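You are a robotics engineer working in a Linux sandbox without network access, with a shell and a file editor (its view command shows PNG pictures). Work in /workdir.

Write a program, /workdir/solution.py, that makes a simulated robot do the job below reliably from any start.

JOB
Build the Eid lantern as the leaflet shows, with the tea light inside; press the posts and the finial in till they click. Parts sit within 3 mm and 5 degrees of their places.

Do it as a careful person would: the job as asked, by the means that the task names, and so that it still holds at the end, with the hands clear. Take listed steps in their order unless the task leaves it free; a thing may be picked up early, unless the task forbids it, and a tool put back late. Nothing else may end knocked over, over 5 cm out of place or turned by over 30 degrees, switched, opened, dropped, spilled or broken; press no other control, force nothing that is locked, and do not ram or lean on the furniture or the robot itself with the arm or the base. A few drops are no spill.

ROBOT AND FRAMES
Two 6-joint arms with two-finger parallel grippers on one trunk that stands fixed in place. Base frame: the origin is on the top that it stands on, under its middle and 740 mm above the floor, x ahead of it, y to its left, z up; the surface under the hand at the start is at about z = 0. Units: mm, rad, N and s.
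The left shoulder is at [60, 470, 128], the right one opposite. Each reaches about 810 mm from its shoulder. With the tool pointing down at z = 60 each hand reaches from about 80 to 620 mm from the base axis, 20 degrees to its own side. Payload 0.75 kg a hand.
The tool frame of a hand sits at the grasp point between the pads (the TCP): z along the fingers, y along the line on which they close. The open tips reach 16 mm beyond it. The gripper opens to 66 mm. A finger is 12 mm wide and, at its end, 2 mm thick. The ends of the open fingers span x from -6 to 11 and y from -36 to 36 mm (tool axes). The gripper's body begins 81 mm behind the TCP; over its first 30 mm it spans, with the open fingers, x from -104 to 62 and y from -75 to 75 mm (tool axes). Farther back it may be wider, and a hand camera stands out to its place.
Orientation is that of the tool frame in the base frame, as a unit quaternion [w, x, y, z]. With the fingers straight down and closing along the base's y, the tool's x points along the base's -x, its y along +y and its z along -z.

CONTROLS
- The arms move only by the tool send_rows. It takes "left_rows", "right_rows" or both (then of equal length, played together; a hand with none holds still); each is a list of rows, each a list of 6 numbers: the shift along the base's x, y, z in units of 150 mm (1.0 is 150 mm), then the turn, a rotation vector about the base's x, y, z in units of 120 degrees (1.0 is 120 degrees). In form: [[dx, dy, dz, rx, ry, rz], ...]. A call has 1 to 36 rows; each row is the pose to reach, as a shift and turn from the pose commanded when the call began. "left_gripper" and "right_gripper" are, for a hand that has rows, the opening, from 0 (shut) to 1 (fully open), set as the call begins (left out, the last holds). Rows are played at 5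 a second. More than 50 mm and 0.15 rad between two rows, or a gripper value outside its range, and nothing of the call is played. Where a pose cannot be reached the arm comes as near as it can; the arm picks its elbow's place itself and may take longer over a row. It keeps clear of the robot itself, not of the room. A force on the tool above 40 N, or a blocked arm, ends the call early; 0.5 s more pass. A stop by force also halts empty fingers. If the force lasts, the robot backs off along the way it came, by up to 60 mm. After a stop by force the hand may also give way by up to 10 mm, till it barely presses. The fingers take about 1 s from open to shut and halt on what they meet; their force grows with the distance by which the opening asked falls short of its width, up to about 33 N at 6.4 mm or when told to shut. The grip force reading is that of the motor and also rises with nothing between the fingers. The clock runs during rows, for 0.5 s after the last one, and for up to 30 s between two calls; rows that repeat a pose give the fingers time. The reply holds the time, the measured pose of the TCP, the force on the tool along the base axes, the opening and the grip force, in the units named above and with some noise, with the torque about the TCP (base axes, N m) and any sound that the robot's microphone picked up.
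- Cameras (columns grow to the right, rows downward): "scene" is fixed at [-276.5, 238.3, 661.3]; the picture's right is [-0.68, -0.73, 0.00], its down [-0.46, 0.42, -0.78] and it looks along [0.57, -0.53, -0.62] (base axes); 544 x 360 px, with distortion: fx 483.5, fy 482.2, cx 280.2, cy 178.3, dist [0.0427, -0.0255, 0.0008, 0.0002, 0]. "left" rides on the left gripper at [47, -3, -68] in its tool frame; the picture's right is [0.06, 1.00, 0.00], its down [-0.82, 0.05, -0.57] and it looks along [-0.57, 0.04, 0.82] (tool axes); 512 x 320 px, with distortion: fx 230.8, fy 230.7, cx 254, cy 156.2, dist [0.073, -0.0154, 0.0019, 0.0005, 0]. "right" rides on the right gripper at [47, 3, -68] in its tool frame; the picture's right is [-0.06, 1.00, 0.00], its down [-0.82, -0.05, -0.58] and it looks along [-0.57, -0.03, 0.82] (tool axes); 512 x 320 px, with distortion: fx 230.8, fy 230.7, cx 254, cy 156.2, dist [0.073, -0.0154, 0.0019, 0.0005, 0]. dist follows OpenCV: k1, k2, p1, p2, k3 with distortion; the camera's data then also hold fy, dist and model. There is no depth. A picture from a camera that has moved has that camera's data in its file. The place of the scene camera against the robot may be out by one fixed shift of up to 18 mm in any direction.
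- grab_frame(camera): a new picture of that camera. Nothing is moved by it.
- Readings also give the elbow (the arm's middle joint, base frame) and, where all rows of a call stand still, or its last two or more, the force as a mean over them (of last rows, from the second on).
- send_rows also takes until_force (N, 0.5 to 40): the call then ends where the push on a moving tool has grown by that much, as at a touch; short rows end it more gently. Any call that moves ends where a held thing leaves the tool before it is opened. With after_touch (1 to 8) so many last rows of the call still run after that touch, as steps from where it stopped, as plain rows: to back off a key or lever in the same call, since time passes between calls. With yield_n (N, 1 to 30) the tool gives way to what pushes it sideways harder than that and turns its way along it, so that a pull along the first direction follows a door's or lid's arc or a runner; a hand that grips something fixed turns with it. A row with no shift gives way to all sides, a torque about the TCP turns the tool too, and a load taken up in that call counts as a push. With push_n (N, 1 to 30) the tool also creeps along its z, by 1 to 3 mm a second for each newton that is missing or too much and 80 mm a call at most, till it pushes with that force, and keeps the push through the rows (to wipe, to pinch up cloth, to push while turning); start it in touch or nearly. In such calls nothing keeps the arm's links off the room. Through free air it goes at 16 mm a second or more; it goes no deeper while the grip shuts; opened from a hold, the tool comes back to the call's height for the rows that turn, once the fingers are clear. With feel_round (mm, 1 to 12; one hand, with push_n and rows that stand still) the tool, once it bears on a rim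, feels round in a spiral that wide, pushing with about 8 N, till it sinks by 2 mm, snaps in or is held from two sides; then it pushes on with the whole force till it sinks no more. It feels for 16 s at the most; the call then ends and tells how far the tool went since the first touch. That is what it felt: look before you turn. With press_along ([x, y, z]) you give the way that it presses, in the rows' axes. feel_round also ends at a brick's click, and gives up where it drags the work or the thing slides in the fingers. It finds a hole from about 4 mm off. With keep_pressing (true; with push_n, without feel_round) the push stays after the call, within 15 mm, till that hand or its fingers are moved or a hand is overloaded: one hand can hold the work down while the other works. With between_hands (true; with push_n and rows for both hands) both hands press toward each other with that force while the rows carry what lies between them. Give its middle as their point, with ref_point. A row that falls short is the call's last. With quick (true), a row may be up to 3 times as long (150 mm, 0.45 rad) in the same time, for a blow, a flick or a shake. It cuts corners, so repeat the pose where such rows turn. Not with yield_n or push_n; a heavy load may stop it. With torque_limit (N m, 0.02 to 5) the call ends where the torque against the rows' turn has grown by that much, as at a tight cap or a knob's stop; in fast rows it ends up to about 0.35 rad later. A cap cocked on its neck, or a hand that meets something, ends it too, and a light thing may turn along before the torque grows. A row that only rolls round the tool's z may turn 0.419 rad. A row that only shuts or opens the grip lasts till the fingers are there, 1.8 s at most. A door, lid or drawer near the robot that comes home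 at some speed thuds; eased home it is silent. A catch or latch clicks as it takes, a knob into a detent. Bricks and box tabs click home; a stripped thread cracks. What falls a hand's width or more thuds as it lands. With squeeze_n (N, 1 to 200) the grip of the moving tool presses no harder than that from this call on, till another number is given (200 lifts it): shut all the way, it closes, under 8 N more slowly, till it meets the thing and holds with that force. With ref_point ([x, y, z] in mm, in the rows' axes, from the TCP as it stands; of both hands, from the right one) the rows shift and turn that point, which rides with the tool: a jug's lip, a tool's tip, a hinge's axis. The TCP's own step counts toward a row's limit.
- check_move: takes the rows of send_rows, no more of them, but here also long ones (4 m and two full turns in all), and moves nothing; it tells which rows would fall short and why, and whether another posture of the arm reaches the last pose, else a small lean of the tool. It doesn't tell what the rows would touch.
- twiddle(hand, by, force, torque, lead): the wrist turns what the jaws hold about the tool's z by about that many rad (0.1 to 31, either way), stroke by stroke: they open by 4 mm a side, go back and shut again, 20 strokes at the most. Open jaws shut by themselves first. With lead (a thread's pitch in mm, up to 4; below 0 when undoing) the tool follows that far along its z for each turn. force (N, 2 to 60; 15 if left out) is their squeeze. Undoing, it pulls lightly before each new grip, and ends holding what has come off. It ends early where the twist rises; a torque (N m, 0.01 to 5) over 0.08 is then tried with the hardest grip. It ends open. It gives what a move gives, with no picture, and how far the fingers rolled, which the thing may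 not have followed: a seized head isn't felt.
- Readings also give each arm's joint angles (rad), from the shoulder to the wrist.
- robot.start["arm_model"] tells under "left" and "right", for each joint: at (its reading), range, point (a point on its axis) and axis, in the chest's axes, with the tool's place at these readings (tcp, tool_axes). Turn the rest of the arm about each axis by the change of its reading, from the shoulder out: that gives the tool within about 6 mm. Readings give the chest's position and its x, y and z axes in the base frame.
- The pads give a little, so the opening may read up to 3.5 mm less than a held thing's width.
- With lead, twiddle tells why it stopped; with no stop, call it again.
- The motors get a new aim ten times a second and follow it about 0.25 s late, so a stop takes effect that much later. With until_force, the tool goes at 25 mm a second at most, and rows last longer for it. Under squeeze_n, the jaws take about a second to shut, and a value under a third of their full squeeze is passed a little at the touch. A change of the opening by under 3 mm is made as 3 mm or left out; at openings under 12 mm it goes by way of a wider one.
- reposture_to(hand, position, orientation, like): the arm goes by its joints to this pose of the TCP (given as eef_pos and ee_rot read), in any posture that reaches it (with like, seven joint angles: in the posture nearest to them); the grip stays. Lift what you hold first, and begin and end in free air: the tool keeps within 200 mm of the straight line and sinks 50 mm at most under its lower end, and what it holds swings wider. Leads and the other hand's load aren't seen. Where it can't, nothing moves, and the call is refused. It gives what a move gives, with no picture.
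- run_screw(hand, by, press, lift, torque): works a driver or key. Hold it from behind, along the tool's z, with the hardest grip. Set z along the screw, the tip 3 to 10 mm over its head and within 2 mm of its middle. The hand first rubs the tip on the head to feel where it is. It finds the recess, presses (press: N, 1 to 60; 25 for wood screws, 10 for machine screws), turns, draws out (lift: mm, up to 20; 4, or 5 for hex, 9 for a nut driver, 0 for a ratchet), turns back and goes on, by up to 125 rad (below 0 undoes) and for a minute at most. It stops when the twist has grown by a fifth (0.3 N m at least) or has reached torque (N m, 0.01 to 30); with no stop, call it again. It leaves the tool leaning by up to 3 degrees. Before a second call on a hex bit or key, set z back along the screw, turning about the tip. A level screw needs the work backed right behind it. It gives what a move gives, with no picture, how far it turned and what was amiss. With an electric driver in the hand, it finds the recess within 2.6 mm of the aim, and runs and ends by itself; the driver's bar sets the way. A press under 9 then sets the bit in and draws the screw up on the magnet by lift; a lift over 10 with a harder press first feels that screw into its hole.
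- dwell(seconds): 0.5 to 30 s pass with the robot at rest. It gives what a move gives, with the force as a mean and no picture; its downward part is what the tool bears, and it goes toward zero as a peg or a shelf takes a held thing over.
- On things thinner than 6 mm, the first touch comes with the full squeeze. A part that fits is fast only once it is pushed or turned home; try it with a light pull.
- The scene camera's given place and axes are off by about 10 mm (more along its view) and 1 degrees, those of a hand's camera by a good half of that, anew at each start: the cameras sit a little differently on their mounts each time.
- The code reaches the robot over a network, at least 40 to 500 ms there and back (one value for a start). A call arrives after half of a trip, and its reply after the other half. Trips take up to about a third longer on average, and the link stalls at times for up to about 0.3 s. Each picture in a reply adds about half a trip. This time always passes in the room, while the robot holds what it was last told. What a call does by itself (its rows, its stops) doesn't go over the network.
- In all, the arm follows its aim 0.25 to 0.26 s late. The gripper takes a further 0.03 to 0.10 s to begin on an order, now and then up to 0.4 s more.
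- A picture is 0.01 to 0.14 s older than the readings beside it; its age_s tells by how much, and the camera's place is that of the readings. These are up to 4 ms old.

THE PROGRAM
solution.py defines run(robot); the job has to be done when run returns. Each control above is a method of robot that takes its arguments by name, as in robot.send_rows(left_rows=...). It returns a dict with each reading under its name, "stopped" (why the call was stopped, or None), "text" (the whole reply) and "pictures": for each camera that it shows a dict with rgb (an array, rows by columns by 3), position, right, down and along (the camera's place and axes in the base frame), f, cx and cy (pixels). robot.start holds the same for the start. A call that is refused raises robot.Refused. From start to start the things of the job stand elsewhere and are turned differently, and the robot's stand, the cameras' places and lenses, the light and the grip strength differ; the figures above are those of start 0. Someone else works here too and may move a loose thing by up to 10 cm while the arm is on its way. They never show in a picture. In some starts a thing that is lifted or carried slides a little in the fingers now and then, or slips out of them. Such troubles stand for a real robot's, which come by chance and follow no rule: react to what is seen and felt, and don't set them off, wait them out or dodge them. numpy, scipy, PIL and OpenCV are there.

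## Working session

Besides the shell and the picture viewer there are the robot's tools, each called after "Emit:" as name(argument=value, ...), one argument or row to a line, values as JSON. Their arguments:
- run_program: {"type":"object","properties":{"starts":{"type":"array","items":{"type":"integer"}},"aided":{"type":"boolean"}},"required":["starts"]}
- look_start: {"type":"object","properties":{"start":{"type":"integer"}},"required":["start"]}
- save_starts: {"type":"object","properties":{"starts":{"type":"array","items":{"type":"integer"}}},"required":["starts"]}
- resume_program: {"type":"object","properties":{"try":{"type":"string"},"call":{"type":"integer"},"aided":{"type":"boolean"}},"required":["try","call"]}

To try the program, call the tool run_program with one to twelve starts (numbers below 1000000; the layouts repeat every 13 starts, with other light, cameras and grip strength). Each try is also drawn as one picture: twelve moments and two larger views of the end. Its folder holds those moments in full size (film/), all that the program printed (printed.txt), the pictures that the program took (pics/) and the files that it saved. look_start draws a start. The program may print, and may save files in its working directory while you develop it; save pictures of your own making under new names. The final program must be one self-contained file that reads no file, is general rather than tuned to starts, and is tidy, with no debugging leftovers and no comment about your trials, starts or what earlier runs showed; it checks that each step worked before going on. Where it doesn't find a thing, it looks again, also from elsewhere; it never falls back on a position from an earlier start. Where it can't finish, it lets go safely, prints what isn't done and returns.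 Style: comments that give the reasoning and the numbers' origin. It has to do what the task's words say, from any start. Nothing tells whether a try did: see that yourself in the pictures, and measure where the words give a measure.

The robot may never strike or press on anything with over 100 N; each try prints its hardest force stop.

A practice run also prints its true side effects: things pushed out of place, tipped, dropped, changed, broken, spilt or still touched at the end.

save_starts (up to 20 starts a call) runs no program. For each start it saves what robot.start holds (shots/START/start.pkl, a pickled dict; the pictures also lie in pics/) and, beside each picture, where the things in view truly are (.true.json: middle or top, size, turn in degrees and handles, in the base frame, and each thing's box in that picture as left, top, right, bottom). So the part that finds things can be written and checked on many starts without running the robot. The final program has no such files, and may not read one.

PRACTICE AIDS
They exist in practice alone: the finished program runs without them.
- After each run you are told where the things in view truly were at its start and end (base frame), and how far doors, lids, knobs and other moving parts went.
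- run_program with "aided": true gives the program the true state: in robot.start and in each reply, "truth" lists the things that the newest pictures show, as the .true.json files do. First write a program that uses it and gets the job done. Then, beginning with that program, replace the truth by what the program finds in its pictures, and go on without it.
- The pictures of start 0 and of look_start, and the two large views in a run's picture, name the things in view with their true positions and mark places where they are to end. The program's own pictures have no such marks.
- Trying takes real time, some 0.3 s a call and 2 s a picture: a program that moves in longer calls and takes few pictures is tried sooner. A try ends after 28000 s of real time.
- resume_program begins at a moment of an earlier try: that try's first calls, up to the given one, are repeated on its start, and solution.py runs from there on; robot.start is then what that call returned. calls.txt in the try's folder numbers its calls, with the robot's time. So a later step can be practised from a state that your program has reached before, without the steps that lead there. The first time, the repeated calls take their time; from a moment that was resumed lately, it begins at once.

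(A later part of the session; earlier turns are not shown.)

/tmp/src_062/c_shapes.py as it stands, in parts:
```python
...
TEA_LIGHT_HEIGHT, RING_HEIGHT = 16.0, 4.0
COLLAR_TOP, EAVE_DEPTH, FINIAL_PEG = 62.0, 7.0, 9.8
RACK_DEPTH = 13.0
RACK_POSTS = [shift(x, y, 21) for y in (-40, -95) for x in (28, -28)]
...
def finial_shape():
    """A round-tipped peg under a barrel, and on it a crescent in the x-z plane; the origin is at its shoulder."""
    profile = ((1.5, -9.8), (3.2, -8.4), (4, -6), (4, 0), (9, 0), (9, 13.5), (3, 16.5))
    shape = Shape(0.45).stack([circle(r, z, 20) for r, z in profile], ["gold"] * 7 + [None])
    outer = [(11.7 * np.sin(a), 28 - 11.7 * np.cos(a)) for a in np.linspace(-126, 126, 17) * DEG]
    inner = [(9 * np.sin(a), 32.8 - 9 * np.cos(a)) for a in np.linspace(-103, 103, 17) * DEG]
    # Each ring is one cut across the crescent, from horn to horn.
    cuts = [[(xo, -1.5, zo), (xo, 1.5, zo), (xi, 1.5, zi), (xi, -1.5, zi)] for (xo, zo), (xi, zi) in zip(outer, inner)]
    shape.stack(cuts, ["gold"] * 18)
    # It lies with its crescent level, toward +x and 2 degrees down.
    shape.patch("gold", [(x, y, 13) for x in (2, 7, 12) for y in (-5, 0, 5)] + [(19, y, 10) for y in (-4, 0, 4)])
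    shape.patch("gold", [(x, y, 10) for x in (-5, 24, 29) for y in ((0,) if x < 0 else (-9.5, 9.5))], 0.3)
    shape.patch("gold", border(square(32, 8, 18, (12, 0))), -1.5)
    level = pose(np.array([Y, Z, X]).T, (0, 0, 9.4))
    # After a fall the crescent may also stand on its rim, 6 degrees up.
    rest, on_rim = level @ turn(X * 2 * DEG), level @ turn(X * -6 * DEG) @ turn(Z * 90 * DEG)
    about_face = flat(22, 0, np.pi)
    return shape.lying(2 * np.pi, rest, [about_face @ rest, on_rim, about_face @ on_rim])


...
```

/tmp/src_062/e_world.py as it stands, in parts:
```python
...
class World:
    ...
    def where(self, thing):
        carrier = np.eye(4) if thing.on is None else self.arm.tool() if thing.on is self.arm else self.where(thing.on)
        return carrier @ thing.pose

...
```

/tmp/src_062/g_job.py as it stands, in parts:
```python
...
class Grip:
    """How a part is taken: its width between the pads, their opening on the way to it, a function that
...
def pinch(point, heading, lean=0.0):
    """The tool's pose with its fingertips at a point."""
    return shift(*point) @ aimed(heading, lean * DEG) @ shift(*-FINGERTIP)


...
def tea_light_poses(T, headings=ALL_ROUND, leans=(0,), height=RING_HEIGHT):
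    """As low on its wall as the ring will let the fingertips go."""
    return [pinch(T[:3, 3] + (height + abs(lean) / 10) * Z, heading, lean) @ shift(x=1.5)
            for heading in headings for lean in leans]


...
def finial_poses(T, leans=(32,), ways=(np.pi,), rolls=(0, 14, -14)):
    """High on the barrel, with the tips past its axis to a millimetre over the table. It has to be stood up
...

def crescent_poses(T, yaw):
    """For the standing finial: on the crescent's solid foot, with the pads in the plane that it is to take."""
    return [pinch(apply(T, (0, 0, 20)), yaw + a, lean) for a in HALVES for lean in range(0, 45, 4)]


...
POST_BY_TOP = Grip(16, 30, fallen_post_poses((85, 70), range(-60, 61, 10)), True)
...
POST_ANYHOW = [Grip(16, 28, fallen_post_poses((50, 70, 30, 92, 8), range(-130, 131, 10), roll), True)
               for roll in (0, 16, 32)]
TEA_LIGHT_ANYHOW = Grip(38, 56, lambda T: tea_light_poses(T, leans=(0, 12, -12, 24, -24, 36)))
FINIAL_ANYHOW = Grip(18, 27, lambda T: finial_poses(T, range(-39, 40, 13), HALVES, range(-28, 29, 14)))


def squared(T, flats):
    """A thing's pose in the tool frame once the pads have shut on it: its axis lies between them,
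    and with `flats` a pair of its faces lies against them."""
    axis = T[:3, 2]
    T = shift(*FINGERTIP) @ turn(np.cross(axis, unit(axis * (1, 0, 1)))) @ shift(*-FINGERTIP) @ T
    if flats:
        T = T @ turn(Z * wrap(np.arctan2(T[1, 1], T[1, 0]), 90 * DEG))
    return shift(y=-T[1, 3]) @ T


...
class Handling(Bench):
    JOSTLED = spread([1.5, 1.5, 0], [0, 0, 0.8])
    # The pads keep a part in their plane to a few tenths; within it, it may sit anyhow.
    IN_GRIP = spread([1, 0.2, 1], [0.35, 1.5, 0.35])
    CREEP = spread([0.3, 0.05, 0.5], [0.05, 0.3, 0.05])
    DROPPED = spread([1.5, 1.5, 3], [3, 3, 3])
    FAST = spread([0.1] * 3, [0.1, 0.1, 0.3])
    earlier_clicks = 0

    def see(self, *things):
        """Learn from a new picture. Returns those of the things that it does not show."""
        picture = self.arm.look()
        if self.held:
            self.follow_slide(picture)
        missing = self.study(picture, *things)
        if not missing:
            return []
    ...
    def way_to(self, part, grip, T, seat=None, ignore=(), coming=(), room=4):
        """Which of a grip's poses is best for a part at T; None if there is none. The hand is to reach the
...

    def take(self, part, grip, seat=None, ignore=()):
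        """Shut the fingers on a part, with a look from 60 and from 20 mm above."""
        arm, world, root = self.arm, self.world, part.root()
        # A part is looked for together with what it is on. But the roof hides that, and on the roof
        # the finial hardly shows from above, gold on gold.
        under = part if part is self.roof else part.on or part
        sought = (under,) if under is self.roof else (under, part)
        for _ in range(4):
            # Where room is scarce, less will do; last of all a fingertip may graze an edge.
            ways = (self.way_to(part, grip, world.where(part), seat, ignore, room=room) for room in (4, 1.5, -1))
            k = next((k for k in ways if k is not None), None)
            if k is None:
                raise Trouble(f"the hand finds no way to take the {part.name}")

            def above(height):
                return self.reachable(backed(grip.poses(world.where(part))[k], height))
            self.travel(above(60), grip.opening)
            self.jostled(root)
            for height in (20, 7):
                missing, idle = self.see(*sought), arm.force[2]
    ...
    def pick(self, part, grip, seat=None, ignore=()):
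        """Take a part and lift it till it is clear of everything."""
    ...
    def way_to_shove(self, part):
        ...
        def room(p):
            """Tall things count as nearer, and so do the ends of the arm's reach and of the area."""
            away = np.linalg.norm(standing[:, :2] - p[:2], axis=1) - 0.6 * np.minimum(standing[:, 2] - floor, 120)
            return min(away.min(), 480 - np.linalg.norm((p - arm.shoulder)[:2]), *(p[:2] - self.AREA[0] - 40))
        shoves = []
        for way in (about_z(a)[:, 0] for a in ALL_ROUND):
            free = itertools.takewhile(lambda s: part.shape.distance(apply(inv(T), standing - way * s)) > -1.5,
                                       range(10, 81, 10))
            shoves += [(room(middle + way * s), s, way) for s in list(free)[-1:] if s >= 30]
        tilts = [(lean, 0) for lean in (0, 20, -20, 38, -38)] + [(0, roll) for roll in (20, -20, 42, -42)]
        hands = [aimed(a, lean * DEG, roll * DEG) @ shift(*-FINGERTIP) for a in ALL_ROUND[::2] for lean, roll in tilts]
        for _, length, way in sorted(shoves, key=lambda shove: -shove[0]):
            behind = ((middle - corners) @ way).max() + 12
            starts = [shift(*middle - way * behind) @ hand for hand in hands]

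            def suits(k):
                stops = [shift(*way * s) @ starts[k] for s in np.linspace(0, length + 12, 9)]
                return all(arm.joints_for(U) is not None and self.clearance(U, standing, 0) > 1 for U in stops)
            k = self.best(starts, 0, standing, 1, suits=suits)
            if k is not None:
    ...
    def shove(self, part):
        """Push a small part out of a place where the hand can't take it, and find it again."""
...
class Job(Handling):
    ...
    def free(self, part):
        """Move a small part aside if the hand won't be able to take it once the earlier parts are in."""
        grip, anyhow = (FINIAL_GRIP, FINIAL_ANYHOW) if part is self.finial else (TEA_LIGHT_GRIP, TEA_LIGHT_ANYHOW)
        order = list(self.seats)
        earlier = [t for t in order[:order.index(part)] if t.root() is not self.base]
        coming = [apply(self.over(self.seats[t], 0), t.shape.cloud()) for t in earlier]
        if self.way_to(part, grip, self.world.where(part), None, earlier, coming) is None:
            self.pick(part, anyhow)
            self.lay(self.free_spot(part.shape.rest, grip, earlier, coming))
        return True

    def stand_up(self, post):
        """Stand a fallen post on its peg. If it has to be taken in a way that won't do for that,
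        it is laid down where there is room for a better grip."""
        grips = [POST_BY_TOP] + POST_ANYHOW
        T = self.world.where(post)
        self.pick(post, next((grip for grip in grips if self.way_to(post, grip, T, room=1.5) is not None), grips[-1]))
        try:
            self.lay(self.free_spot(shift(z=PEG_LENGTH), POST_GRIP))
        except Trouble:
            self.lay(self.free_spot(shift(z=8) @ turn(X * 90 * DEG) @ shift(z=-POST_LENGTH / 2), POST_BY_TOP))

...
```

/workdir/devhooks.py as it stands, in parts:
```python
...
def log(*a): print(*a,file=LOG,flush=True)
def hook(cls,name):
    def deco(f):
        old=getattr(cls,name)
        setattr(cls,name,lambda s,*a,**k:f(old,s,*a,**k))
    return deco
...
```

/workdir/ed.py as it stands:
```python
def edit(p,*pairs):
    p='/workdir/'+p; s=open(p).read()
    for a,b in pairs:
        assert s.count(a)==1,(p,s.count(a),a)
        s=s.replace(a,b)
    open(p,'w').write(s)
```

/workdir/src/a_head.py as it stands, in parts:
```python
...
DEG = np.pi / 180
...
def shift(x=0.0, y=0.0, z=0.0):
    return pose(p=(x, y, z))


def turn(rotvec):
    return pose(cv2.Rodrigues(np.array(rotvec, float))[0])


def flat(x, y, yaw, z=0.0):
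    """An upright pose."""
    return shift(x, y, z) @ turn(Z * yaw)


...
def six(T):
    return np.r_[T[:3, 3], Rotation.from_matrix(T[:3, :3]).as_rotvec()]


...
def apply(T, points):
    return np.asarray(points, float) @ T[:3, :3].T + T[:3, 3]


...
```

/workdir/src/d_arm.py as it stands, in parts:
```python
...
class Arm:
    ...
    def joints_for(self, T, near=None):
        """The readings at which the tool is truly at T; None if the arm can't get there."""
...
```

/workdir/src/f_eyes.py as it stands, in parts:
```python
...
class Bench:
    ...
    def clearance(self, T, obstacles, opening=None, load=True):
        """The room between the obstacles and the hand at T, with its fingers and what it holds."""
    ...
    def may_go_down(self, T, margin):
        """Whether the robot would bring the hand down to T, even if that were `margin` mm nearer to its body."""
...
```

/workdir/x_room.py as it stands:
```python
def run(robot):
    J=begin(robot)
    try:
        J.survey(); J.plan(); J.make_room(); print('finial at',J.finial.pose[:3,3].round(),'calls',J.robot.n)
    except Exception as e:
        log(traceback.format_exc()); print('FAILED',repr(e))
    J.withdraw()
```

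```bash
cd /workdir && python3 - <<'E'
from ed import edit
edit('src/g_job.py',
('''def crescent_poses(T, yaw):''','''def rim_poses(T):
    """Across the crescent, if that lies level. Its rim is round, so the pads may meet it 25 degrees askew."""
    x, y, z = apply(T, (0, 0, CRESCENT_MIDDLE))
    askew = [flat(x, y, np.arctan2(T[1, 2], T[0, 2]) + a * DEG, z) for a in (0, 25, -25) if abs(T[2, 0]) < 0.35]
    return [along @ turn(X * roll * DEG) @ pinch((0, 0, 0), way, lean) @ shift(z=5)
            for along in askew for way in HALVES for lean in range(-32, 33, 8) for roll in (0, 7, -7, 14, -14)]


def crescent_poses(T, yaw):'''),
('''TEA_LIGHT_ANYHOW = Grip(38, 56, lambda T: tea_light_poses(T, leans=(0, 12, -12, 24, -24, 36)))
FINIAL_ANYHOW = Grip(18, 27, lambda T: finial_poses(T, range(-39, 40, 13), HALVES, range(-28, 29, 14)))
''','''TEA_LIGHT_ANYHOW = [Grip(38, 56, lambda T: tea_light_poses(T, leans=(0, 12, -12, 24, -24, 36)))]
FINIAL_ANYHOW = [Grip(18, 27, lambda T: finial_poses(T, range(-32, 33, 8), HALVES, range(-28, 29, 14))),
                 Grip(23.4, 31, rim_poses)]
'''),
('''    and with `flats` a pair of its faces lies against them."""
    axis = T[:3, 2]
''','''    and with `flats` a pair of its faces lies against them. What is taken askew on purpose stays so."""
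    axis = T[:3, 2]
    if abs(axis[1]) > 0.3:
        return T
'''),
('''    def take(self, part, grip, seat=None, ignore=()):''','''    def first_with_room(self, part, grips, rooms):
        T = self.world.where(part)
        roomy = (grip for room in rooms for grip in grips if self.way_to(part, grip, T, room=room) is not None)
        return next(roomy, grips[-1])

    def take(self, part, grip, seat=None, ignore=()):'''),
('''            self.pick(part, anyhow)
''','''            self.pick(part, self.first_with_room(part, anyhow, self.ROOMS))
'''),
('''        grips = [POST_BY_TOP] + POST_ANYHOW
        T = self.world.where(post)
        self.pick(post, next((grip for grip in grips if self.way_to(post, grip, T, room=1.5) is not None), grips[-1]))
''','''        self.pick(post, self.first_with_room(post, [POST_BY_TOP] + POST_ANYHOW, [1.5]))
'''),
('''            # Where room is scarce, less will do; last of all a fingertip may graze an edge.
            ways = (self.way_to(part, grip, world.where(part), seat, ignore, room=room) for room in (4, 1.5, -1))
''','''            ways = (self.way_to(part, grip, world.where(part), seat, ignore, room=room) for room in self.ROOMS)
'''),
('''    earlier_clicks = 0
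''','''    # Where room is scarce, less will do; last of all a fingertip may graze an edge.
    ROOMS = (4, 1.5, -1)
    earlier_clicks = 0
'''),
('''            shoves += [(room(middle + way * s), s, way) for s in list(free)[-1:] if s >= 30]
''','''            shoves += [(room(middle + way * s), s, way) for s in list(free)[-1:] if s >= 30]
        shoves = [shove for shove in shoves if shove[0] > min(room(middle), 20)]
'''),
('''                return all(arm.joints_for(U) is not None and self.clearance(U, standing, 0) > 1 for U in stops)
''','''                return (all(arm.joints_for(U) is not None and self.clearance(U, standing, 0) > 1 for U in stops)
                        and all(self.may_go_down(U, 4) for U in stops[4::4]))
'''))
edit('src/c_shapes.py',
('''COLLAR_TOP, EAVE_DEPTH, FINIAL_PEG = 62.0, 7.0, 9.8
''','''COLLAR_TOP, EAVE_DEPTH, FINIAL_PEG, CRESCENT_MIDDLE = 62.0, 7.0, 9.8, 28.0
'''),
('''28 - 11.7 * np.cos(a)''','''CRESCENT_MIDDLE - 11.7 * np.cos(a)'''))
E
cat >> devhooks.py <<'E'
@hook(Handling,'first_with_room')
def _(old,s,part,grips,rooms):
    g=old(s,part,grips,rooms); log('   grip for',part.name,grips.index(g),six(part.pose)[:3]); return g
E
./build.sh x_room.py; awk 'length>120' src/*.py
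```

```text
2314 solution.py
```

Emit:
run_program(
  starts=[43,160,3007,95,56,134],
)

```text
start 43: the program ran to its end; ended at 88 s after 66 calls; force stops 0; side effects: none; picture: runs/070_start43/film.png
truly, at the start (base frame, mm): lantern base middle [281.0, -191.0, 11.0], turned 177.0 degrees; green lantern panel middle [462.0, -46.0, 57.0], turned -96.0 degrees; purple lantern panel middle [428.0, -43.0, 57.0], turned -96.0 degrees; purple lantern panel middle [360.0, -36.0, 57.0], turned -96.0 degrees; green lantern panel middle [394.0, -40.0, 57.0], turned -96.0 degrees; battery tea light middle [349.0, -537.0, 18.0], turned -109.0 degrees; lantern roof middle [376.0, -325.0, 39.0], turned -88.0 degrees; lantern post middle [258.0, 2.0, 65.0], turned -96.0 degrees; lantern post middle [252.0, -54.0, 65.0], turned -96.0 degrees; lantern post middle [312.0, -4.0, 65.0], turned -96.0 degrees; lantern post middle [307.0, -59.0, 65.0], turned -96.0 degrees; crescent finial middle [203.0, -482.0, 9.0], turned 40.0 degrees; green t-shirt middle [304.0, 208.0, 23.0], its own corners (two of the hem, then the upper outer ends) [[215.0, 188.0, 2.0], [285.0, 129.0, 15.0], [359.0, 120.0, 11.0], [269.0, 309.0, 1.0]], the middle of its top edge [411.0, 175.0, 14.0], 24% lying open; lantern parts board middle [325.0, -405.0, 10.0], turned -90.0 degrees; lantern leaflet middle [612.0, -211.0, 133.0], turned -92.0 degrees; lantern parts rack middle [349.0, -35.0, 11.0], turned -96.0 degrees
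truly, at the end (base frame, mm): lantern base middle [281.0, -191.0, 11.0], turned 177.0 degrees; green lantern panel middle [462.0, -46.0, 57.0], turned -96.0 degrees; purple lantern panel middle [428.0, -43.0, 57.0], turned -96.0 degrees; purple lantern panel middle [360.0, -36.0, 57.0], turned -96.0 degrees; green lantern panel middle [394.0, -40.0, 57.0], turned -96.0 degrees; battery tea light middle [349.0, -537.0, 18.0], turned -109.0 degrees; lantern roof middle [376.0, -325.0, 39.0], turned -88.0 degrees; lantern post middle [258.0, 2.0, 65.0], turned -96.0 degrees; lantern post middle [252.0, -54.0, 65.0], turned -96.0 degrees; lantern post middle [312.0, -4.0, 65.0], turned -96.0 degrees; lantern post middle [307.0, -59.0, 65.0], turned -96.0 degrees; crescent finial middle [202.0, -478.0, 9.0], turned 25.0 degrees; lantern parts board middle [325.0, -405.0, 10.0], turned -90.0 degrees; green t-shirt middle [304.0, 208.0, 23.0], its own corners (two of the hem, then the upper outer ends) [[215.0, 188.0, 2.0], [285.0, 129.0, 15.0], [359.0, 120.0, 11.0], [269.0, 309.0, 1.0]], the middle of its top edge [411.0, 175.0, 14.0], 24% lying open
FAILED IndexError('list index out of range')

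start 160: the program ran to its end; ended at 83 s after 69 calls; force stops 0; side effects: none; picture: runs/070_start160/film.png
truly, at the start (base frame, mm): lantern base middle [281.0, -191.0, 11.0], turned 177.0 degrees; green lantern panel middle [462.0, -46.0, 57.0], turned -96.0 degrees; purple lantern panel middle [428.0, -43.0, 57.0], turned -96.0 degrees; purple lantern panel middle [360.0, -36.0, 57.0], turned -96.0 degrees; green lantern panel middle [394.0, -40.0, 57.0], turned -96.0 degrees; battery tea light middle [349.0, -537.0, 18.0], turned -109.0 degrees; lantern roof middle [376.0, -325.0, 39.0], turned -88.0 degrees; lantern post middle [258.0, 2.0, 65.0], turned -96.0 degrees; lantern post middle [252.0, -54.0, 65.0], turned -96.0 degrees; lantern post middle [312.0, -4.0, 65.0], turned -96.0 degrees; lantern post middle [307.0, -59.0, 65.0], turned -96.0 degrees; crescent finial middle [203.0, -482.0, 9.0], turned 40.0 degrees; lantern parts board middle [325.0, -405.0, 10.0], turned -90.0 degrees; green t-shirt middle [304.0, 208.0, 23.0], its own corners (two of the hem, then the upper outer ends) [[215.0, 188.0, 2.0], [285.0, 129.0, 15.0], [359.0, 120.0, 11.0], [269.0, 309.0, 1.0]], the middle of its top edge [411.0, 175.0, 14.0], 24% lying open; lantern leaflet middle [612.0, -211.0, 133.0], turned -92.0 degrees
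truly, at the end (base frame, mm): lantern base middle [281.0, -191.0, 11.0], turned 177.0 degrees; green lantern panel middle [462.0, -46.0, 57.0], turned -96.0 degrees; purple lantern panel middle [428.0, -43.0, 57.0], turned -96.0 degrees; purple lantern panel middle [360.0, -36.0, 57.0], turned -96.0 degrees; green lantern panel middle [394.0, -40.0, 57.0], turned -96.0 degrees; battery tea light middle [349.0, -537.0, 18.0], turned -109.0 degrees; lantern roof middle [376.0, -325.0, 39.0], turned -88.0 degrees; lantern post middle [258.0, 2.0, 65.0], turned -96.0 degrees; lantern post middle [252.0, -54.0, 65.0], turned -96.0 degrees; lantern post middle [312.0, -4.0, 65.0], turned -96.0 degrees; lantern post middle [307.0, -59.0, 65.0], turned -96.0 degrees; crescent finial middle [276.0, -571.0, 8.0], turned 92.0 degrees; lantern parts board middle [325.0, -405.0, 10.0], turned -90.0 degrees; green t-shirt middle [304.0, 208.0, 23.0], its own corners (two of the hem, then the upper outer ends) [[215.0, 188.0, 2.0], [285.0, 129.0, 15.0], [359.0, 120.0, 11.0], [269.0, 309.0, 1.0]], the middle of its top edge [411.0, 175.0, 14.0], 24% lying open
finial at [ 255. -575.    9.] calls 68

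start 3007: the program ran to its end; ended at 91 s after 54 calls; force stops 0; side effects: none; picture: runs/070_start3007/film.png
truly, at the start (base frame, mm): lantern base middle [281.0, -191.0, 11.0], turned 177.0 degrees; green lantern panel middle [462.0, -46.0, 57.0], turned -96.0 degrees; purple lantern panel middle [428.0, -43.0, 57.0], turned -96.0 degrees; purple lantern panel middle [360.0, -36.0, 57.0], turned -96.0 degrees; green lantern panel middle [394.0, -40.0, 57.0], turned -96.0 degrees; battery tea light middle [349.0, -537.0, 18.0], turned -109.0 degrees; lantern roof middle [376.0, -325.0, 39.0], turned -88.0 degrees; lantern post middle [258.0, 2.0, 65.0], turned -96.0 degrees; lantern post middle [252.0, -54.0, 65.0], turned -96.0 degrees; lantern post middle [312.0, -4.0, 65.0], turned -96.0 degrees; lantern post middle [307.0, -59.0, 65.0], turned -96.0 degrees; crescent finial middle [203.0, -482.0, 9.0], turned 40.0 degrees; lantern parts board middle [325.0, -405.0, 10.0], turned -90.0 degrees; lantern leaflet middle [612.0, -211.0, 133.0], turned -92.0 degrees; lantern parts rack middle [349.0, -35.0, 11.0], turned -96.0 degrees; green t-shirt middle [304.0, 208.0, 23.0], its own corners (two of the hem, then the upper outer ends) [[215.0, 188.0, 2.0], [285.0, 129.0, 15.0], [359.0, 120.0, 11.0], [269.0, 309.0, 1.0]], the middle of its top edge [411.0, 175.0, 14.0], 24% lying open
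truly, at the end (base frame, mm): lantern base middle [281.0, -191.0, 11.0], turned 177.0 degrees; green lantern panel middle [462.0, -46.0, 57.0], turned -96.0 degrees; purple lantern panel middle [428.0, -43.0, 57.0], turned -96.0 degrees; purple lantern panel middle [360.0, -36.0, 57.0], turned -96.0 degrees; green lantern panel middle [394.0, -40.0, 57.0], turned -96.0 degrees; battery tea light middle [349.0, -537.0, 18.0], turned -109.0 degrees; lantern roof middle [376.0, -325.0, 39.0], turned -88.0 degrees; lantern post middle [258.0, 2.0, 65.0], turned -96.0 degrees; lantern post middle [252.0, -54.0, 65.0], turned -96.0 degrees; lantern post middle [312.0, -4.0, 65.0], turned -96.0 degrees; lantern post middle [307.0, -59.0, 65.0], turned -96.0 degrees; crescent finial middle [202.0, -477.0, 9.0], turned 29.0 degrees; lantern parts board middle [325.0, -405.0, 10.0], turned -90.0 degrees; green t-shirt middle [304.0, 208.0, 23.0], its own corners (two of the hem, then the upper outer ends) [[215.0, 188.0, 2.0], [285.0, 129.0, 15.0], [359.0, 120.0, 11.0], [269.0, 309.0, 1.0]], the middle of its top edge [411.0, 175.0, 14.0], 24% lying open
FAILED IndexError('list index out of range')

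start 95: the program ran to its end; ended at 89 s after 77 calls; force stops 0; side effects: none; picture: runs/070_start95/film.png
truly, at the start (base frame, mm): lantern base middle [281.0, -191.0, 11.0], turned 177.0 degrees; green lantern panel middle [462.0, -46.0, 57.0], turned -96.0 degrees; purple lantern panel middle [428.0, -43.0, 57.0], turned -96.0 degrees; purple lantern panel middle [360.0, -36.0, 57.0], turned -96.0 degrees; green lantern panel middle [394.0, -40.0, 57.0], turned -96.0 degrees; battery tea light middle [349.0, -537.0, 18.0], turned -109.0 degrees; lantern roof middle [376.0, -325.0, 39.0], turned -88.0 degrees; lantern post middle [258.0, 2.0, 65.0], turned -96.0 degrees; lantern post middle [252.0, -54.0, 65.0], turned -96.0 degrees; lantern post middle [312.0, -4.0, 65.0], turned -96.0 degrees; lantern post middle [307.0, -59.0, 65.0], turned -96.0 degrees; crescent finial middle [203.0, -482.0, 9.0], turned 40.0 degrees; lantern parts board middle [325.0, -405.0, 10.0], turned -90.0 degrees; green t-shirt middle [304.0, 208.0, 23.0], its own corners (two of the hem, then the upper outer ends) [[215.0, 188.0, 2.0], [285.0, 129.0, 15.0], [359.0, 120.0, 11.0], [269.0, 309.0, 1.0]], the middle of its top edge [411.0, 175.0, 14.0], 24% lying open; lantern leaflet middle [612.0, -211.0, 133.0], turned -92.0 degrees
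truly, at the end (base frame, mm): lantern base middle [281.0, -191.0, 11.0], turned 177.0 degrees; green lantern panel middle [462.0, -46.0, 57.0], turned -96.0 degrees; purple lantern panel middle [428.0, -43.0, 57.0], turned -96.0 degrees; purple lantern panel middle [360.0, -36.0, 57.0], turned -96.0 degrees; green lantern panel middle [394.0, -40.0, 57.0], turned -96.0 degrees; battery tea light middle [349.0, -537.0, 18.0], turned -109.0 degrees; lantern roof middle [376.0, -325.0, 39.0], turned -88.0 degrees; lantern post middle [258.0, 2.0, 65.0], turned -96.0 degrees; lantern post middle [252.0, -54.0, 65.0], turned -96.0 degrees; lantern post middle [312.0, -4.0, 65.0], turned -96.0 degrees; lantern post middle [307.0, -59.0, 65.0], turned -96.0 degrees; crescent finial middle [274.0, -566.0, 9.0], turned 91.0 degrees; lantern parts board middle [325.0, -405.0, 10.0], turned -90.0 degrees; green t-shirt middle [304.0, 208.0, 23.0], its own corners (two of the hem, then the upper outer ends) [[215.0, 188.0, 2.0], [285.0, 129.0, 15.0], [359.0, 120.0, 11.0], [269.0, 309.0, 1.0]], the middle of its top edge [411.0, 175.0, 14.0], 24% lying open
finial at [ 255. -575.    9.] calls 76

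start 56: the program ran to its end; ended at 103 s after 70 calls; force stops 0; side effects: none; picture: runs/070_start56/film.png
truly, at the start (base frame, mm): lantern base middle [281.0, -191.0, 11.0], turned 177.0 degrees; green lantern panel middle [462.0, -46.0, 57.0], turned -96.0 degrees; purple lantern panel middle [428.0, -43.0, 57.0], turned -96.0 degrees; purple lantern panel middle [360.0, -36.0, 57.0], turned -96.0 degrees; green lantern panel middle [394.0, -40.0, 57.0], turned -96.0 degrees; battery tea light middle [349.0, -537.0, 18.0], turned -109.0 degrees; lantern roof middle [376.0, -325.0, 39.0], turned -88.0 degrees; lantern post middle [258.0, 2.0, 65.0], turned -96.0 degrees; lantern post middle [252.0, -54.0, 65.0], turned -96.0 degrees; lantern post middle [312.0, -4.0, 65.0], turned -96.0 degrees; lantern post middle [307.0, -59.0, 65.0], turned -96.0 degrees; crescent finial middle [203.0, -482.0, 9.0], turned 40.0 degrees; lantern parts rack middle [349.0, -35.0, 11.0], turned -96.0 degrees; lantern parts board middle [325.0, -405.0, 10.0], turned -90.0 degrees; green t-shirt middle [304.0, 208.0, 23.0], its own corners (two of the hem, then the upper outer ends) [[215.0, 188.0, 2.0], [285.0, 129.0, 15.0], [359.0, 120.0, 11.0], [269.0, 309.0, 1.0]], the middle of its top edge [411.0, 175.0, 14.0], 24% lying open; lantern leaflet middle [612.0, -211.0, 133.0], turned -92.0 degrees
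truly, at the end (base frame, mm): lantern base middle [281.0, -191.0, 11.0], turned 177.0 degrees; green lantern panel middle [462.0, -46.0, 57.0], turned -96.0 degrees; purple lantern panel middle [428.0, -43.0, 57.0], turned -96.0 degrees; purple lantern panel middle [360.0, -36.0, 57.0], turned -96.0 degrees; green lantern panel middle [394.0, -40.0, 57.0], turned -96.0 degrees; battery tea light middle [349.0, -537.0, 18.0], turned -109.0 degrees; lantern roof middle [376.0, -324.0, 39.0], turned -88.0 degrees; lantern post middle [258.0, 2.0, 65.0], turned -96.0 degrees; lantern post middle [252.0, -54.0, 65.0], turned -96.0 degrees; lantern post middle [312.0, -4.0, 65.0], turned -96.0 degrees; lantern post middle [307.0, -59.0, 65.0], turned -96.0 degrees; crescent finial middle [271.0, -570.0, 9.0], turned 89.0 degrees; lantern parts board middle [326.0, -405.0, 10.0], turned -90.0 degrees; green t-shirt middle [304.0, 208.0, 23.0], its own corners (two of the hem, then the upper outer ends) [[215.0, 188.0, 2.0], [285.0, 129.0, 15.0], [359.0, 120.0, 11.0], [269.0, 309.0, 1.0]], the middle of its top edge [411.0, 175.0, 14.0], 24% lying open
finial at [ 255. -575.    9.] calls 69

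start 134: the program ran to its end; ended at 94 s after 75 calls; force stops 0; side effects: none; picture: runs/070_start134/film.png
truly, at the start (base frame, mm): lantern base middle [281.0, -191.0, 11.0], turned 177.0 degrees; green lantern panel middle [462.0, -46.0, 57.0], turned -96.0 degrees; purple lantern panel middle [428.0, -43.0, 57.0], turned -96.0 degrees; purple lantern panel middle [360.0, -36.0, 57.0], turned -96.0 degrees; green lantern panel middle [394.0, -40.0, 57.0], turned -96.0 degrees; battery tea light middle [349.0, -537.0, 18.0], turned -109.0 degrees; lantern roof middle [376.0, -325.0, 39.0], turned -88.0 degrees; lantern post middle [258.0, 2.0, 65.0], turned -96.0 degrees; lantern post middle [252.0, -54.0, 65.0], turned -96.0 degrees; lantern post middle [312.0, -4.0, 65.0], turned -96.0 degrees; lantern post middle [307.0, -59.0, 65.0], turned -96.0 degrees; crescent finial middle [203.0, -482.0, 9.0], turned 40.0 degrees; lantern parts rack middle [349.0, -35.0, 11.0], turned -96.0 degrees; lantern parts board middle [325.0, -405.0, 10.0], turned -90.0 degrees; green t-shirt middle [304.0, 208.0, 23.0], its own corners (two of the hem, then the upper outer ends) [[215.0, 188.0, 2.0], [285.0, 129.0, 15.0], [359.0, 120.0, 11.0], [269.0, 309.0, 1.0]], the middle of its top edge [411.0, 175.0, 14.0], 24% lying open; lantern leaflet middle [612.0, -211.0, 133.0], turned -92.0 degrees
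truly, at the end (base frame, mm): lantern base middle [281.0, -191.0, 11.0], turned 177.0 degrees; green lantern panel middle [462.0, -46.0, 57.0], turned -96.0 degrees; purple lantern panel middle [428.0, -43.0, 57.0], turned -96.0 degrees; purple lantern panel middle [360.0, -36.0, 57.0], turned -96.0 degrees; green lantern panel middle [394.0, -40.0, 57.0], turned -96.0 degrees; battery tea light middle [349.0, -537.0, 18.0], turned -109.0 degrees; lantern roof middle [376.0, -325.0, 39.0], turned -88.0 degrees; lantern post middle [258.0, 2.0, 65.0], turned -96.0 degrees; lantern post middle [252.0, -54.0, 65.0], turned -96.0 degrees; lantern post middle [312.0, -4.0, 65.0], turned -96.0 degrees; lantern post middle [307.0, -59.0, 65.0], turned -96.0 degrees; crescent finial middle [274.0, -573.0, 9.0], turned 92.0 degrees; lantern parts board middle [325.0, -405.0, 10.0], turned -90.0 degrees; green t-shirt middle [304.0, 208.0, 23.0], its own corners (two of the hem, then the upper outer ends) [[215.0, 188.0, 2.0], [285.0, 129.0, 15.0], [359.0, 120.0, 11.0], [269.0, 309.0, 1.0]], the middle of its top edge [411.0, 175.0, 14.0], 24% lying open
finial at [ 255. -575.    9.] calls 74
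```

```bash
cd /workdir && for s in 43 3007; do echo "=== $s"; sed -n '10,$p' runs/070_start$s/log.txt | cut -c1-175; done
```

```text
=== 43
 13   13.9 ask pose [ 205. -502.   13.] NO  row 11 (row 11: the arm would meet the robot's body; short by 33.0 mm and 0.0 rad; no clear posture r
 14   13.9 ask pose [ 206. -499.   15.] NO  row 10, 11 (row 10: the arm would meet the robot's body; short by 19.0 mm and 0.0 rad; no clear postu
 15   13.9 ask pose [ 206. -500.   14.] NO  row 10, 11 (row 10: the arm would meet the robot's body; short by 14.0 mm and 0.0 rad; no clear postu
 16   13.9 ask pose [ 206. -502.   14.] NO  row 10, 11 (row 10: the arm would meet the robot's body; short by 19.0 mm and 0.0 rad; no clear postu
 17   13.9 ask pose [ 206. -501.   14.] NO  row 11 (row 11: the arm would meet the robot's body; short by 32.0 mm and 0.0 rad; no clear posture r
 18   13.9 ask pose [ 206. -502.   13.] NO  row 10, 11 (row 10: the arm would meet the robot's body; short by 15.0 mm and 0.0 rad; no clear postu
 19   13.9 ask pose [ 205. -494.   16.] NO  row 10, 11 (row 10: the arm would meet the robot's body; short by 6.0 mm and 0.0 rad; no clear postur
 20   13.9 ask pose [ 206. -502.   13.] yes
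   grip for finial 1 [ 190.   -474.98    8.19]
 21   13.9 ask pose [ 205. -502.   13.] NO  row 11 (row 11: the arm would meet the robot's body; short by 33.0 mm and 0.0 rad; no clear posture r
 22   13.9 ask pose [ 206. -499.   15.] NO  row 10, 11 (row 10: the arm would meet the robot's body; short by 19.0 mm and 0.0 rad; no clear postu
 23   13.9 ask pose [ 206. -500.   14.] NO  row 10, 11 (row 10: the arm would meet the robot's body; short by 14.0 mm and 0.0 rad; no clear postu
 24   13.9 ask pose [ 206. -502.   14.] NO  row 10, 11 (row 10: the arm would meet the robot's body; short by 19.0 mm and 0.0 rad; no clear postu
 25   13.9 ask pose [ 206. -501.   14.] NO  row 11 (row 11: the arm would meet the robot's body; short by 32.0 mm and 0.0 rad; no clear posture r
 26   13.9 ask pose [ 206. -502.   13.] NO  row 10, 11 (row 10: the arm would meet the robot's body; short by 15.0 mm and 0.0 rad; no clear postu
 27   13.9 ask pose [ 205. -494.   16.] NO  row 10, 11 (row 10: the arm would meet the robot's body; short by 6.0 mm and 0.0 rad; no clear postur
 28   13.9 ask pose [ 206. -502.   13.] yes
 29   13.9 ask route [ 225. -500.   73.] yes
 30   47.2 travel   tool [ 226.1 -499.1   73.5] F [ 2.3 -0.6 -0.3] o30.9  
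 31   look finial 0.90/99 s1.6   -> tool [ 226.4 -499.8   73.8]
 32   49.2 straight tool [ 217.4 -503.1   32.1] F [ 0.8 -0.2 -0.2] o30.9  
 33   look finial 0.80/121 s1.4   -> tool [ 217.1 -503.5   31.9]
 34   50.4 straight tool [ 214.5 -503.5   19. ] F [0.7 0.7 1.8] o30.9  
 35   51.4 inch     tool [ 214.4 -503.4   18.7] F [ 2.4 -1.7 17. ] o30.3  
 36   52.6 relax    tool [ 214.3 -503.4   19. ] F [ 1.  -0.7  3.9] o30.6  
 37   54.6 grip     tool [ 213.7 -505.2   21.1] F [-0.1 -2.8 11.4] o8.1  
 38   56.4 grip     tool [ 215.4 -505.1   19.3] F [-0.5 -0.7  2.7] o30.9  
 39   56.4 ask pose [ 205. -502.   12.] yes
 40   56.4 ask route [ 225. -499.   72.] yes
 41   59.1 travel   tool [ 225.5 -499.    70.3] F [-0.1  0.2 -0.6] o30.9  
 42   look finial 0.67/101 s2.1   -> tool [ 225.5 -499.6   70.1]
 43   60.5 straight tool [ 217.3 -501.3   32.6] F [ 0.8 -0.4  1. ] o30.9  
 44   look finial 0.67/121 s1.0   -> tool [ 217.1 -502.    32.7]
 45   61.7 straight tool [ 213.5 -502.4   19.5] F [ 0.2 -0.2  0.7] o30.9  
 46   62.7 inch     tool [ 213.2 -502.4   18.7] F [ 1.1 -0.7 12.3] o30.6  
 47   63.9 relax    tool [ 213.2 -502.3   18.9] F [ 0.  -2.6  4.4] o30.6  
 48   65.8 grip     tool [ 212.7 -502.2   21.5] F [-0.4 -2.3 12.8] o8.1  
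 49   67.6 grip     tool [ 214.2 -503.4   19.1] F [-0.6 -0.2  2.5] o31.2  
 50   67.6 ask pose [ 207. -500.   14.] yes
 51   67.6 ask route [ 226. -497.   74.] yes
 52   72.1 travel   tool [ 225.2 -496.4   73.6] F [-0.9 -0.5  0. ] o31.2  
 53   look finial 0.60/101 s3.6   -> tool [ 225.2 -497.8   72.1]
 54   73.5 straight tool [ 217.2 -498.2   35.2] F [0.5 0.  0.5] o31.2  
 55   look finial 0.45/124 s0.5   -> tool [ 217.2 -498.5   35.3]
 56   74.7 straight tool [ 213.3 -499.    21.8] F [1.6 0.3 1.4] o31.2  
 57   75.7 inch     tool [ 212.2 -499.4   17.9] F [2.  1.2 4.7] o31.2  
 58   76.7 inch     tool [ 212.5 -499.1   17.1] F [-1.3  1.8 23.1] o29.7  
 59   77.9 relax    tool [ 212.2 -499.2   17.5] F [ 0.1 -1.1  6.2] o30.6  
 60   79.9 grip     tool [ 212.1 -500.2   20.2] F [-1.9 -2.1 15.6] o8.1  
 61   81.7 grip     tool [ 213.9 -500.    18.4] F [-0.7 -0.6  3.5] o31.2  
 62   81.7 ask pose [ 207. -499.   13.] yes
 63   81.7 ask route [ 226. -496.   73.] yes
 64   85.6 travel   tool [ 225.5 -495.7   72.8] F [-0.3 -0.6 -2. ] o31.2  
 65   look finial 0.25/104 s1.8 MISSING ['finial', 'finial']  -> tool [ 225.3 -495.8   72.8]
 65   look finial 0.90/92 s4.8   -> tool [ 225.3 -495.8   72.8]
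Traceback (most recent call last):
  File "solution.py", line 2311, in run
    J.survey(); J.plan(); J.make_room(); print('finial at',J.finial.pose[:3,3].round(),'calls',J.robot.n)
                          ~~~~~~~~~~~^^
  File "solution.py", line 2152, in make_room
    self.do(self.free, part, grip)
    ~~~~~~~^^^^^^^^^^^^^^^^^^^^^^^
  File "solution.py", line 2138, in do
    if step(part):
       ~~~~^^^^^^
  File "solution.py", line 2045, in free
    self.pick(part, self.first_with_room(part, anyhow, self.ROOMS))
    ~~~~~~~~~^^^^^^^^^^^^^^^^^^^^^^^^^^^^^^^^^^^^^^^^^^^^^^^^^^^^^^
  File "solution.py", line 1756, in pick
    self.take(part, grip, seat, ignore)
    ~~~~~~~~~^^^^^^^^^^^^^^^^^^^^^^^^^^
  File "solution.py", line 1730, in take
    if missing or not arm.straight(above(height)):
                                   ~~~~~^^^^^^^^
  File "solution.py", line 1725, in above
    return self.reachable(backed(grip.poses(world.where(part))[k], height))
                                 ~~~~~~~~~~~~~~~~~~~~~~~~~~~~~^^^
IndexError: list index out of range

 66   88.2 rise     tool [ 225.7 -494.4  153. ] F [-0.3  0.5 -1.6] o31.2  
=== 3007
 13   19.0 ask pose [ 205. -499.   15.] NO  row 10, 11 (row 10: the arm would meet the robot's body; short by 23.0 mm and 0.0 rad; no clear postu
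 14   19.0 ask pose [ 205. -500.   15.] NO  row 10, 11 (row 10: the arm would meet the robot's body; short by 16.0 mm and 0.0 rad; no clear postu
 15   19.0 ask pose [ 205. -501.   14.] NO  row 10, 11 (row 10: the arm would meet the robot's body; short by 27.0 mm and 0.0 rad; no clear postu
 16   19.0 ask pose [ 206. -501.   14.] NO  row 10, 11 (row 10: the arm would meet the robot's body; short by 14.0 mm and 0.0 rad; no clear postu
 17   19.0 ask pose [ 205. -502.   13.] NO  row 10, 11 (row 10: the arm would meet the robot's body; short by 26.0 mm and 0.0 rad; no clear postu
 18   19.0 ask pose [ 204. -493.   16.] NO  row 10, 11 (row 10: the arm would meet the robot's body; short by 9.0 mm and 0.0 rad; no clear postur
 19   19.0 ask pose [ 205. -502.   13.] NO  row 10, 11 (row 10: the arm would meet the robot's body; short by 4.0 mm and 0.0 rad; no clear postur
 20   19.0 ask pose [ 204. -503.   12.] NO  row 10, 11 (row 10: the arm would meet the robot's body; short by 27.0 mm and 0.0 rad; no clear postu
 21   19.0 ask pose [ 204. -503.   12.] NO  row 10, 11 (row 10: the arm would meet the robot's body; short by 31.0 mm and 0.0 rad; no clear postu
 22   19.0 ask pose [ 205. -502.   12.] NO  row 10, 11 (row 10: the arm would meet the robot's body; short by 23.0 mm and 0.0 rad; no clear postu
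 23   19.0 ask pose [ 204. -494.   16.] NO  row 11 (row 11: the arm would meet the robot's body; short by 34.0 mm and 0.0 rad; no clear posture r
 24   19.0 ask pose [ 204. -496.   17.] NO  row 10, 11 (row 10: the arm would meet the robot's body; short by 17.0 mm and 0.0 rad; no clear postu
 25   19.0 ask pose [ 205. -495.   16.] yes
   grip for finial 1 [ 189.56 -474.13    8.69]
 26   19.0 ask pose [ 205. -499.   15.] NO  row 10, 11 (row 10: the arm would meet the robot's body; short by 23.0 mm and 0.0 rad; no clear postu
 27   19.0 ask pose [ 205. -500.   15.] NO  row 10, 11 (row 10: the arm would meet the robot's body; short by 16.0 mm and 0.0 rad; no clear postu
 28   19.0 ask pose [ 205. -501.   14.] NO  row 10, 11 (row 10: the arm would meet the robot's body; short by 27.0 mm and 0.0 rad; no clear postu
 29   19.0 ask pose [ 206. -501.   14.] NO  row 10, 11 (row 10: the arm would meet the robot's body; short by 14.0 mm and 0.0 rad; no clear postu
 30   19.0 ask pose [ 205. -502.   13.] NO  row 10, 11 (row 10: the arm would meet the robot's body; short by 26.0 mm and 0.0 rad; no clear postu
 31   19.0 ask pose [ 204. -493.   16.] NO  row 10, 11 (row 10: the arm would meet the robot's body; short by 9.0 mm and 0.0 rad; no clear postur
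 32   19.0 ask pose [ 205. -502.   13.] NO  row 10, 11 (row 10: the arm would meet the robot's body; short by 4.0 mm and 0.0 rad; no clear postur
 33   19.0 ask pose [ 204. -503.   12.] NO  row 10, 11 (row 10: the arm would meet the robot's body; short by 27.0 mm and 0.0 rad; no clear postu
 34   19.0 ask pose [ 204. -503.   12.] NO  row 10, 11 (row 10: the arm would meet the robot's body; short by 31.0 mm and 0.0 rad; no clear postu
 35   19.0 ask pose [ 205. -502.   12.] NO  row 10, 11 (row 10: the arm would meet the robot's body; short by 23.0 mm and 0.0 rad; no clear postu
 36   19.0 ask pose [ 204. -494.   16.] NO  row 11 (row 11: the arm would meet the robot's body; short by 34.0 mm and 0.0 rad; no clear posture r
 37   19.0 ask pose [ 204. -496.   17.] NO  row 10, 11 (row 10: the arm would meet the robot's body; short by 17.0 mm and 0.0 rad; no clear postu
 38   19.0 ask pose [ 205. -495.   16.] yes
 39   19.0 ask route [ 224. -493.   76.] yes
 40   64.3 travel   tool [ 223.  -492.5   72.8] F [ 2.1 -1.3  0.8] o31.0  
 41   look finial 0.86/90 s2.5   -> tool [ 222.8 -491.1   72.3]
 42   66.8 straight tool [ 214.6 -495.4   38.3] F [ 0.7 -0.4  1. ] o31.0  
 43   look finial 0.92/78 s2.2   -> tool [ 214.7 -495.2   38.7]
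 44   68.9 straight tool [ 211.5 -496.2   26.1] F [0.4 0.7 1.7] o31.0  
 45   70.4 inch     tool [ 209.5 -496.7   21.4] F [-0.6 -0.6  0.8] o31.0  
 46   71.7 inch     tool [ 209.6 -496.7   20.9] F [ 0.8 -1.5 13.3] o30.4  
 47   73.3 relax    tool [ 209.5 -496.6   21.1] F [ 0.7 -0.8  3.8] o30.7  
 48   75.6 grip     tool [ 207.1 -497.3   24.7] F [-1.8 -4.1 14.2] o5.4  
 49   77.8 grip     tool [ 210.  -497.2   22.3] F [-0.6 -0.9  3.3] o31.0  
 50   77.8 ask pose [ 205. -500.   17.] yes
 51   77.8 ask route [ 224. -497.   77.] yes
 52   87.6 travel   tool [ 223.8 -496.    76. ] F [ 1.5  0.1 -0.6] o31.0  
 53   look finial 0.24/113 s0.4 MISSING ['finial', 'finial']  -> tool [ 223.4 -495.7   76.2]
 53   look finial 0.55/84 s4.2   -> tool [ 223.4 -496.1   76.5]
Traceback (most recent call last):
  File "solution.py", line 2311, in run
    J.survey(); J.plan(); J.make_room(); print('finial at',J.finial.pose[:3,3].round(),'calls',J.robot.n)
                          ~~~~~~~~~~~^^
  File "solution.py", line 2152, in make_room
    self.do(self.free, part, grip)
    ~~~~~~~^^^^^^^^^^^^^^^^^^^^^^^
  File "solution.py", line 2138, in do
    if step(part):
       ~~~~^^^^^^
  File "solution.py", line 2045, in free
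    self.pick(part, self.first_with_room(part, anyhow, self.ROOMS))
    ~~~~~~~~~^^^^^^^^^^^^^^^^^^^^^^^^^^^^^^^^^^^^^^^^^^^^^^^^^^^^^^
  File "solution.py", line 1756, in pick
    self.take(part, grip, seat, ignore)
    ~~~~~~~~~^^^^^^^^^^^^^^^^^^^^^^^^^^
  File "solution.py", line 1730, in take
    if missing or not arm.straight(above(height)):
                                   ~~~~~^^^^^^^^
  File "solution.py", line 1725, in above
    return self.reachable(backed(grip.poses(world.where(part))[k], height))
                                 ~~~~~~~~~~~~~~~~~~~~~~~~~~~~~^^^
IndexError: list index out of range

 54   91.2 rise     tool [ 224.6 -493.2  156.8] F [-1.2 -0.2 -1.2] o31.0  
```

```bash
cd /workdir && for s in 160 95 56 134; do echo "=== $s"; sed -n '10,$p' runs/070_start$s/log.txt | grep -v "ask\|inch" | cut -c1-150 | head -24; done
```

```text
=== 160
   grip for finial 1 [ 190.56 -474.95    8.48]
 47   54.6 travel   tool [ 209.4 -505.    71.7] F [ 1.6 -0.6  1.3] o31.1  
 48   look finial 0.69/129 s1.0   -> tool [ 209.8 -505.6   71.9]
 49   56.2 straight tool [ 210.7 -502.1   34.7] F [-0.1 -0.4  1.9] o31.1  
 50   look finial 0.62/163 s1.8   -> tool [ 210.3 -502.1   34.2]
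 51   57.6 straight tool [ 211.6 -500.4   21.1] F [-0.1 -1.   4.6] o31.1  
 53   60.0 relax    tool [ 212.3 -500.4   20.6] F [-0.7 -0.5  4.5] o31.1  
 54   61.9 grip     tool [ 212.5 -500.3   20.7] F [-0.1  0.4  0.7] o22.5  
 55   64.0 straight held [ -73.27 -284.82   38.42] [ 84.57 -42.01 -33.45] F [ 0.2  0.  -1.4] o22.5  
 59   69.5 travel   held [  -2.58 -380.08   33.48] [92.    4.47  4.43] F [-1.3  0.6 -1. ] o22.5  
 60   look finial 0.74/164 s1.3  grip [-0.16 -0.02  0.54  0.33 -2.03  0.01] -> held [  -2.5  -379.89   33.05] [90.12  4.02  5.04]
 61   71.9 straight held [   0.67 -381.91   17.94] [91.15  4.56  4.63] F [-1.2 -0.2  0.5] o22.5  
 66   77.4 relax    held [   0.09 -382.17    6.51] [90.42  4.79  4.93] F [ 2.1 -0.7 -0.1] o22.3  
 67   78.9 grip     held [   0.42 -382.19    6.41] [90.39  4.89  4.85] F [ 1.9 -0.5 -0.3] o33.4  
 68   80.7 rise     tool [ 289.  -570.4   63.6] F [ 0.3  0.3 -1.9] o33.4  
 69   82.8 rise     tool [ 288.8 -569.7  145.6] F [-0.5  0.9 -2.8] o33.4  
=== 95
   grip for finial 1 [ 189.88 -474.98    8.22]
 55   59.0 travel   tool [ 206.9 -506.4   72.7] F [ 2.7 -0.9  0.5] o31.1  
 56   look finial 0.70/114 s1.5   -> tool [ 207.9 -507.4   72.8]
 57   61.3 straight tool [ 210.4 -501.8   33.6] F [ 0.3 -1.2  1.9] o31.1  
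 58   look finial 0.67/123 s1.7   -> tool [ 210.5 -502.1   33.7]
 59   62.9 straight tool [ 212.  -499.5   21.7] F [-3.5 -2.  15.2] o30.9  
 60   64.2 relax    tool [ 212.1 -499.5   21.9] F [-0.5 -1.6  3.4] o30.9  
 61   66.1 grip     tool [ 212.2 -499.3   21.9] F [ 0.5 -0.3  0.6] o22.5  
 62   68.2 straight held [ -73.25 -284.29   39.04] [ 83.49 -43.04 -33.06] F [-0.2 -0.5 -2.4] o22.5  
 66   74.4 travel   held [  -1.11 -380.43   32.87] [92.11  4.31  4.3 ] F [-2.1 -0.2 -0.3] o22.5  
 67   look finial 0.71/123 s1.2  grip [ 0.22  0.2  -1.56 -2.08  0.36 -1.07] -> held [  -1.31 -380.42   34.58] [93.37  3.46  6.26]
 68   76.8 straight held [  -1.52 -380.74   17.18] [92.    4.03  3.83] F [0.2 0.4 0.8] o22.5  
 74   83.6 relax    held [  -0.73 -381.71    5.84] [91.87  4.28  4.26] F [-0.3  0.3 -0.6] o22.3  
 75   85.2 grip     held [  -1.06 -381.55    6.02] [91.98  4.3   4.23] F [-0.6  0.5 -0.5] o33.4  
 76   87.1 rise     tool [ 287.4 -571.1   64.2] F [-0.6  0.  -1.6] o33.4  
 77   89.2 rise     tool [ 286.2 -570.6  145.4] F [ 0.2  0.1 -1.1] o33.4  
=== 56
   grip for finial 1 [ 190.26 -475.49    8.57]
 47   67.2 travel   tool [ 208.3 -505.8   74.2] F [ 1.4 -1.   0.8] o31.1  
 48   look finial 0.77/129 s1.2   -> tool [ 208.3 -506.    74.5]
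 49   70.0 straight tool [ 212.1 -501.9   34.4] F [ 0.3 -0.9  0.2] o31.1  
 50   look finial 0.73/147 s2.0   -> tool [ 211.7 -501.8   33.9]
 51   71.9 straight tool [ 211.8 -501.4   21.3] F [-0.2  0.2  0.9] o31.1  
 53   74.6 relax    tool [ 212.2 -500.8   20.8] F [-1.1 -0.8  4.9] o30.9  
 54   76.7 grip     tool [ 212.3 -500.7   20.9] F [-0.1  0.4  0.9] o22.5  
 55   78.9 straight held [ -71.94 -285.47   39.36] [ 85.7  -42.18 -33.78] F [-0.1 -0.1 -1.6] o22.5  
 59   85.6 travel   held [  -1.29 -380.57   33.48] [92.    4.3   4.04] F [-2.5  0.7 -0.6] o22.5  
 60   look finial 0.74/167 s0.6  grip [-0.3  -0.02  0.71  0.22 -0.96  0.13] -> held [  -1.18 -380.67   32.79] [91.07  4.    4.22]
 61   88.4 straight held [  -0.61 -380.16   16.99] [92.01  4.01  3.95] F [-0.2 -0.2  0.3] o22.5  
 67   96.3 relax    held [  -1.88 -380.89    6.3 ] [91.77  4.32  4.33] F [-0.8  0.7 -0.7] o22.3  
 68   98.0 grip     held [  -0.73 -380.79    5.84] [91.52  4.46  4.4 ] F [ 0.4 -0.1 -0.4] o33.2  
 69  100.1 rise     tool [ 290.6 -571.3   60. ] F [-0.2 -0.9 -1.6] o33.2  
 70  102.3 rise     tool [ 291.1 -571.   140.9] F [ 0.9  0.6 -2.2] o33.2  
=== 134
   grip for finial 1 [ 189.64 -474.76    7.88]
 53   62.6 travel   tool [ 208.9 -506.2   74.5] F [ 2.3 -1.2  1.3] o30.9  
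 54   look finial 0.72/122 s1.3   -> tool [ 209.1 -506.5   74.6]
 55   65.2 straight tool [ 211.9 -501.5   34.1] F [0.1 0.3 0.8] o30.9  
 56   look finial 0.61/142 s1.4   -> tool [ 211.4 -501.3   33.7]
 57   66.8 straight tool [ 212.2 -500.7   21.1] F [ 0.8 -1.6  2.8] o30.9  
 59   69.5 relax    tool [ 212.6 -500.4   20.9] F [-0.9 -1.3  6.5] o30.9  
 60   71.6 grip     tool [ 212.7 -500.4   20.9] F [-0.3 -0.   0.9] o22.4  
 61   73.8 straight held [ -71.82 -285.65   38.32] [ 84.55 -41.71 -33.84] F [-0.6 -0.3 -1.6] o22.4  
 65   80.0 travel   held [  -0.07 -381.92   34.01] [92.14  4.04  3.92] F [-2.1  1.6 -0.5] o22.4  
 66   look finial 0.72/149 s1.2  grip [ 0.33  0.2  -1.72 -1.77  1.53 -0.61] -> held [  -0.06 -381.74   35.61] [94.29  3.66  4.98]
 67   82.5 straight held [   1.02 -382.01   17.75] [91.96  4.51  4.11] F [0.2 0.1 1.3] o22.4  
 72   88.6 relax    held [   0.15 -381.92    6.84] [91.94  4.68  4.4 ] F [-0.4  0.   0.5] o22.4  
 73   90.2 grip     held [   0.46 -381.69    6.86] [91.83  4.66  4.42] F [-0.2 -0.2 -0.1] o33.3  
 74   92.1 rise     tool [ 289.  -570.8   63.6] F [ 0.  -0.2 -0.6] o33.3  
 75   94.3 rise     tool [ 288.6 -570.2  144.1] F [ 0.3  0.6 -1.1] o33.3  
```

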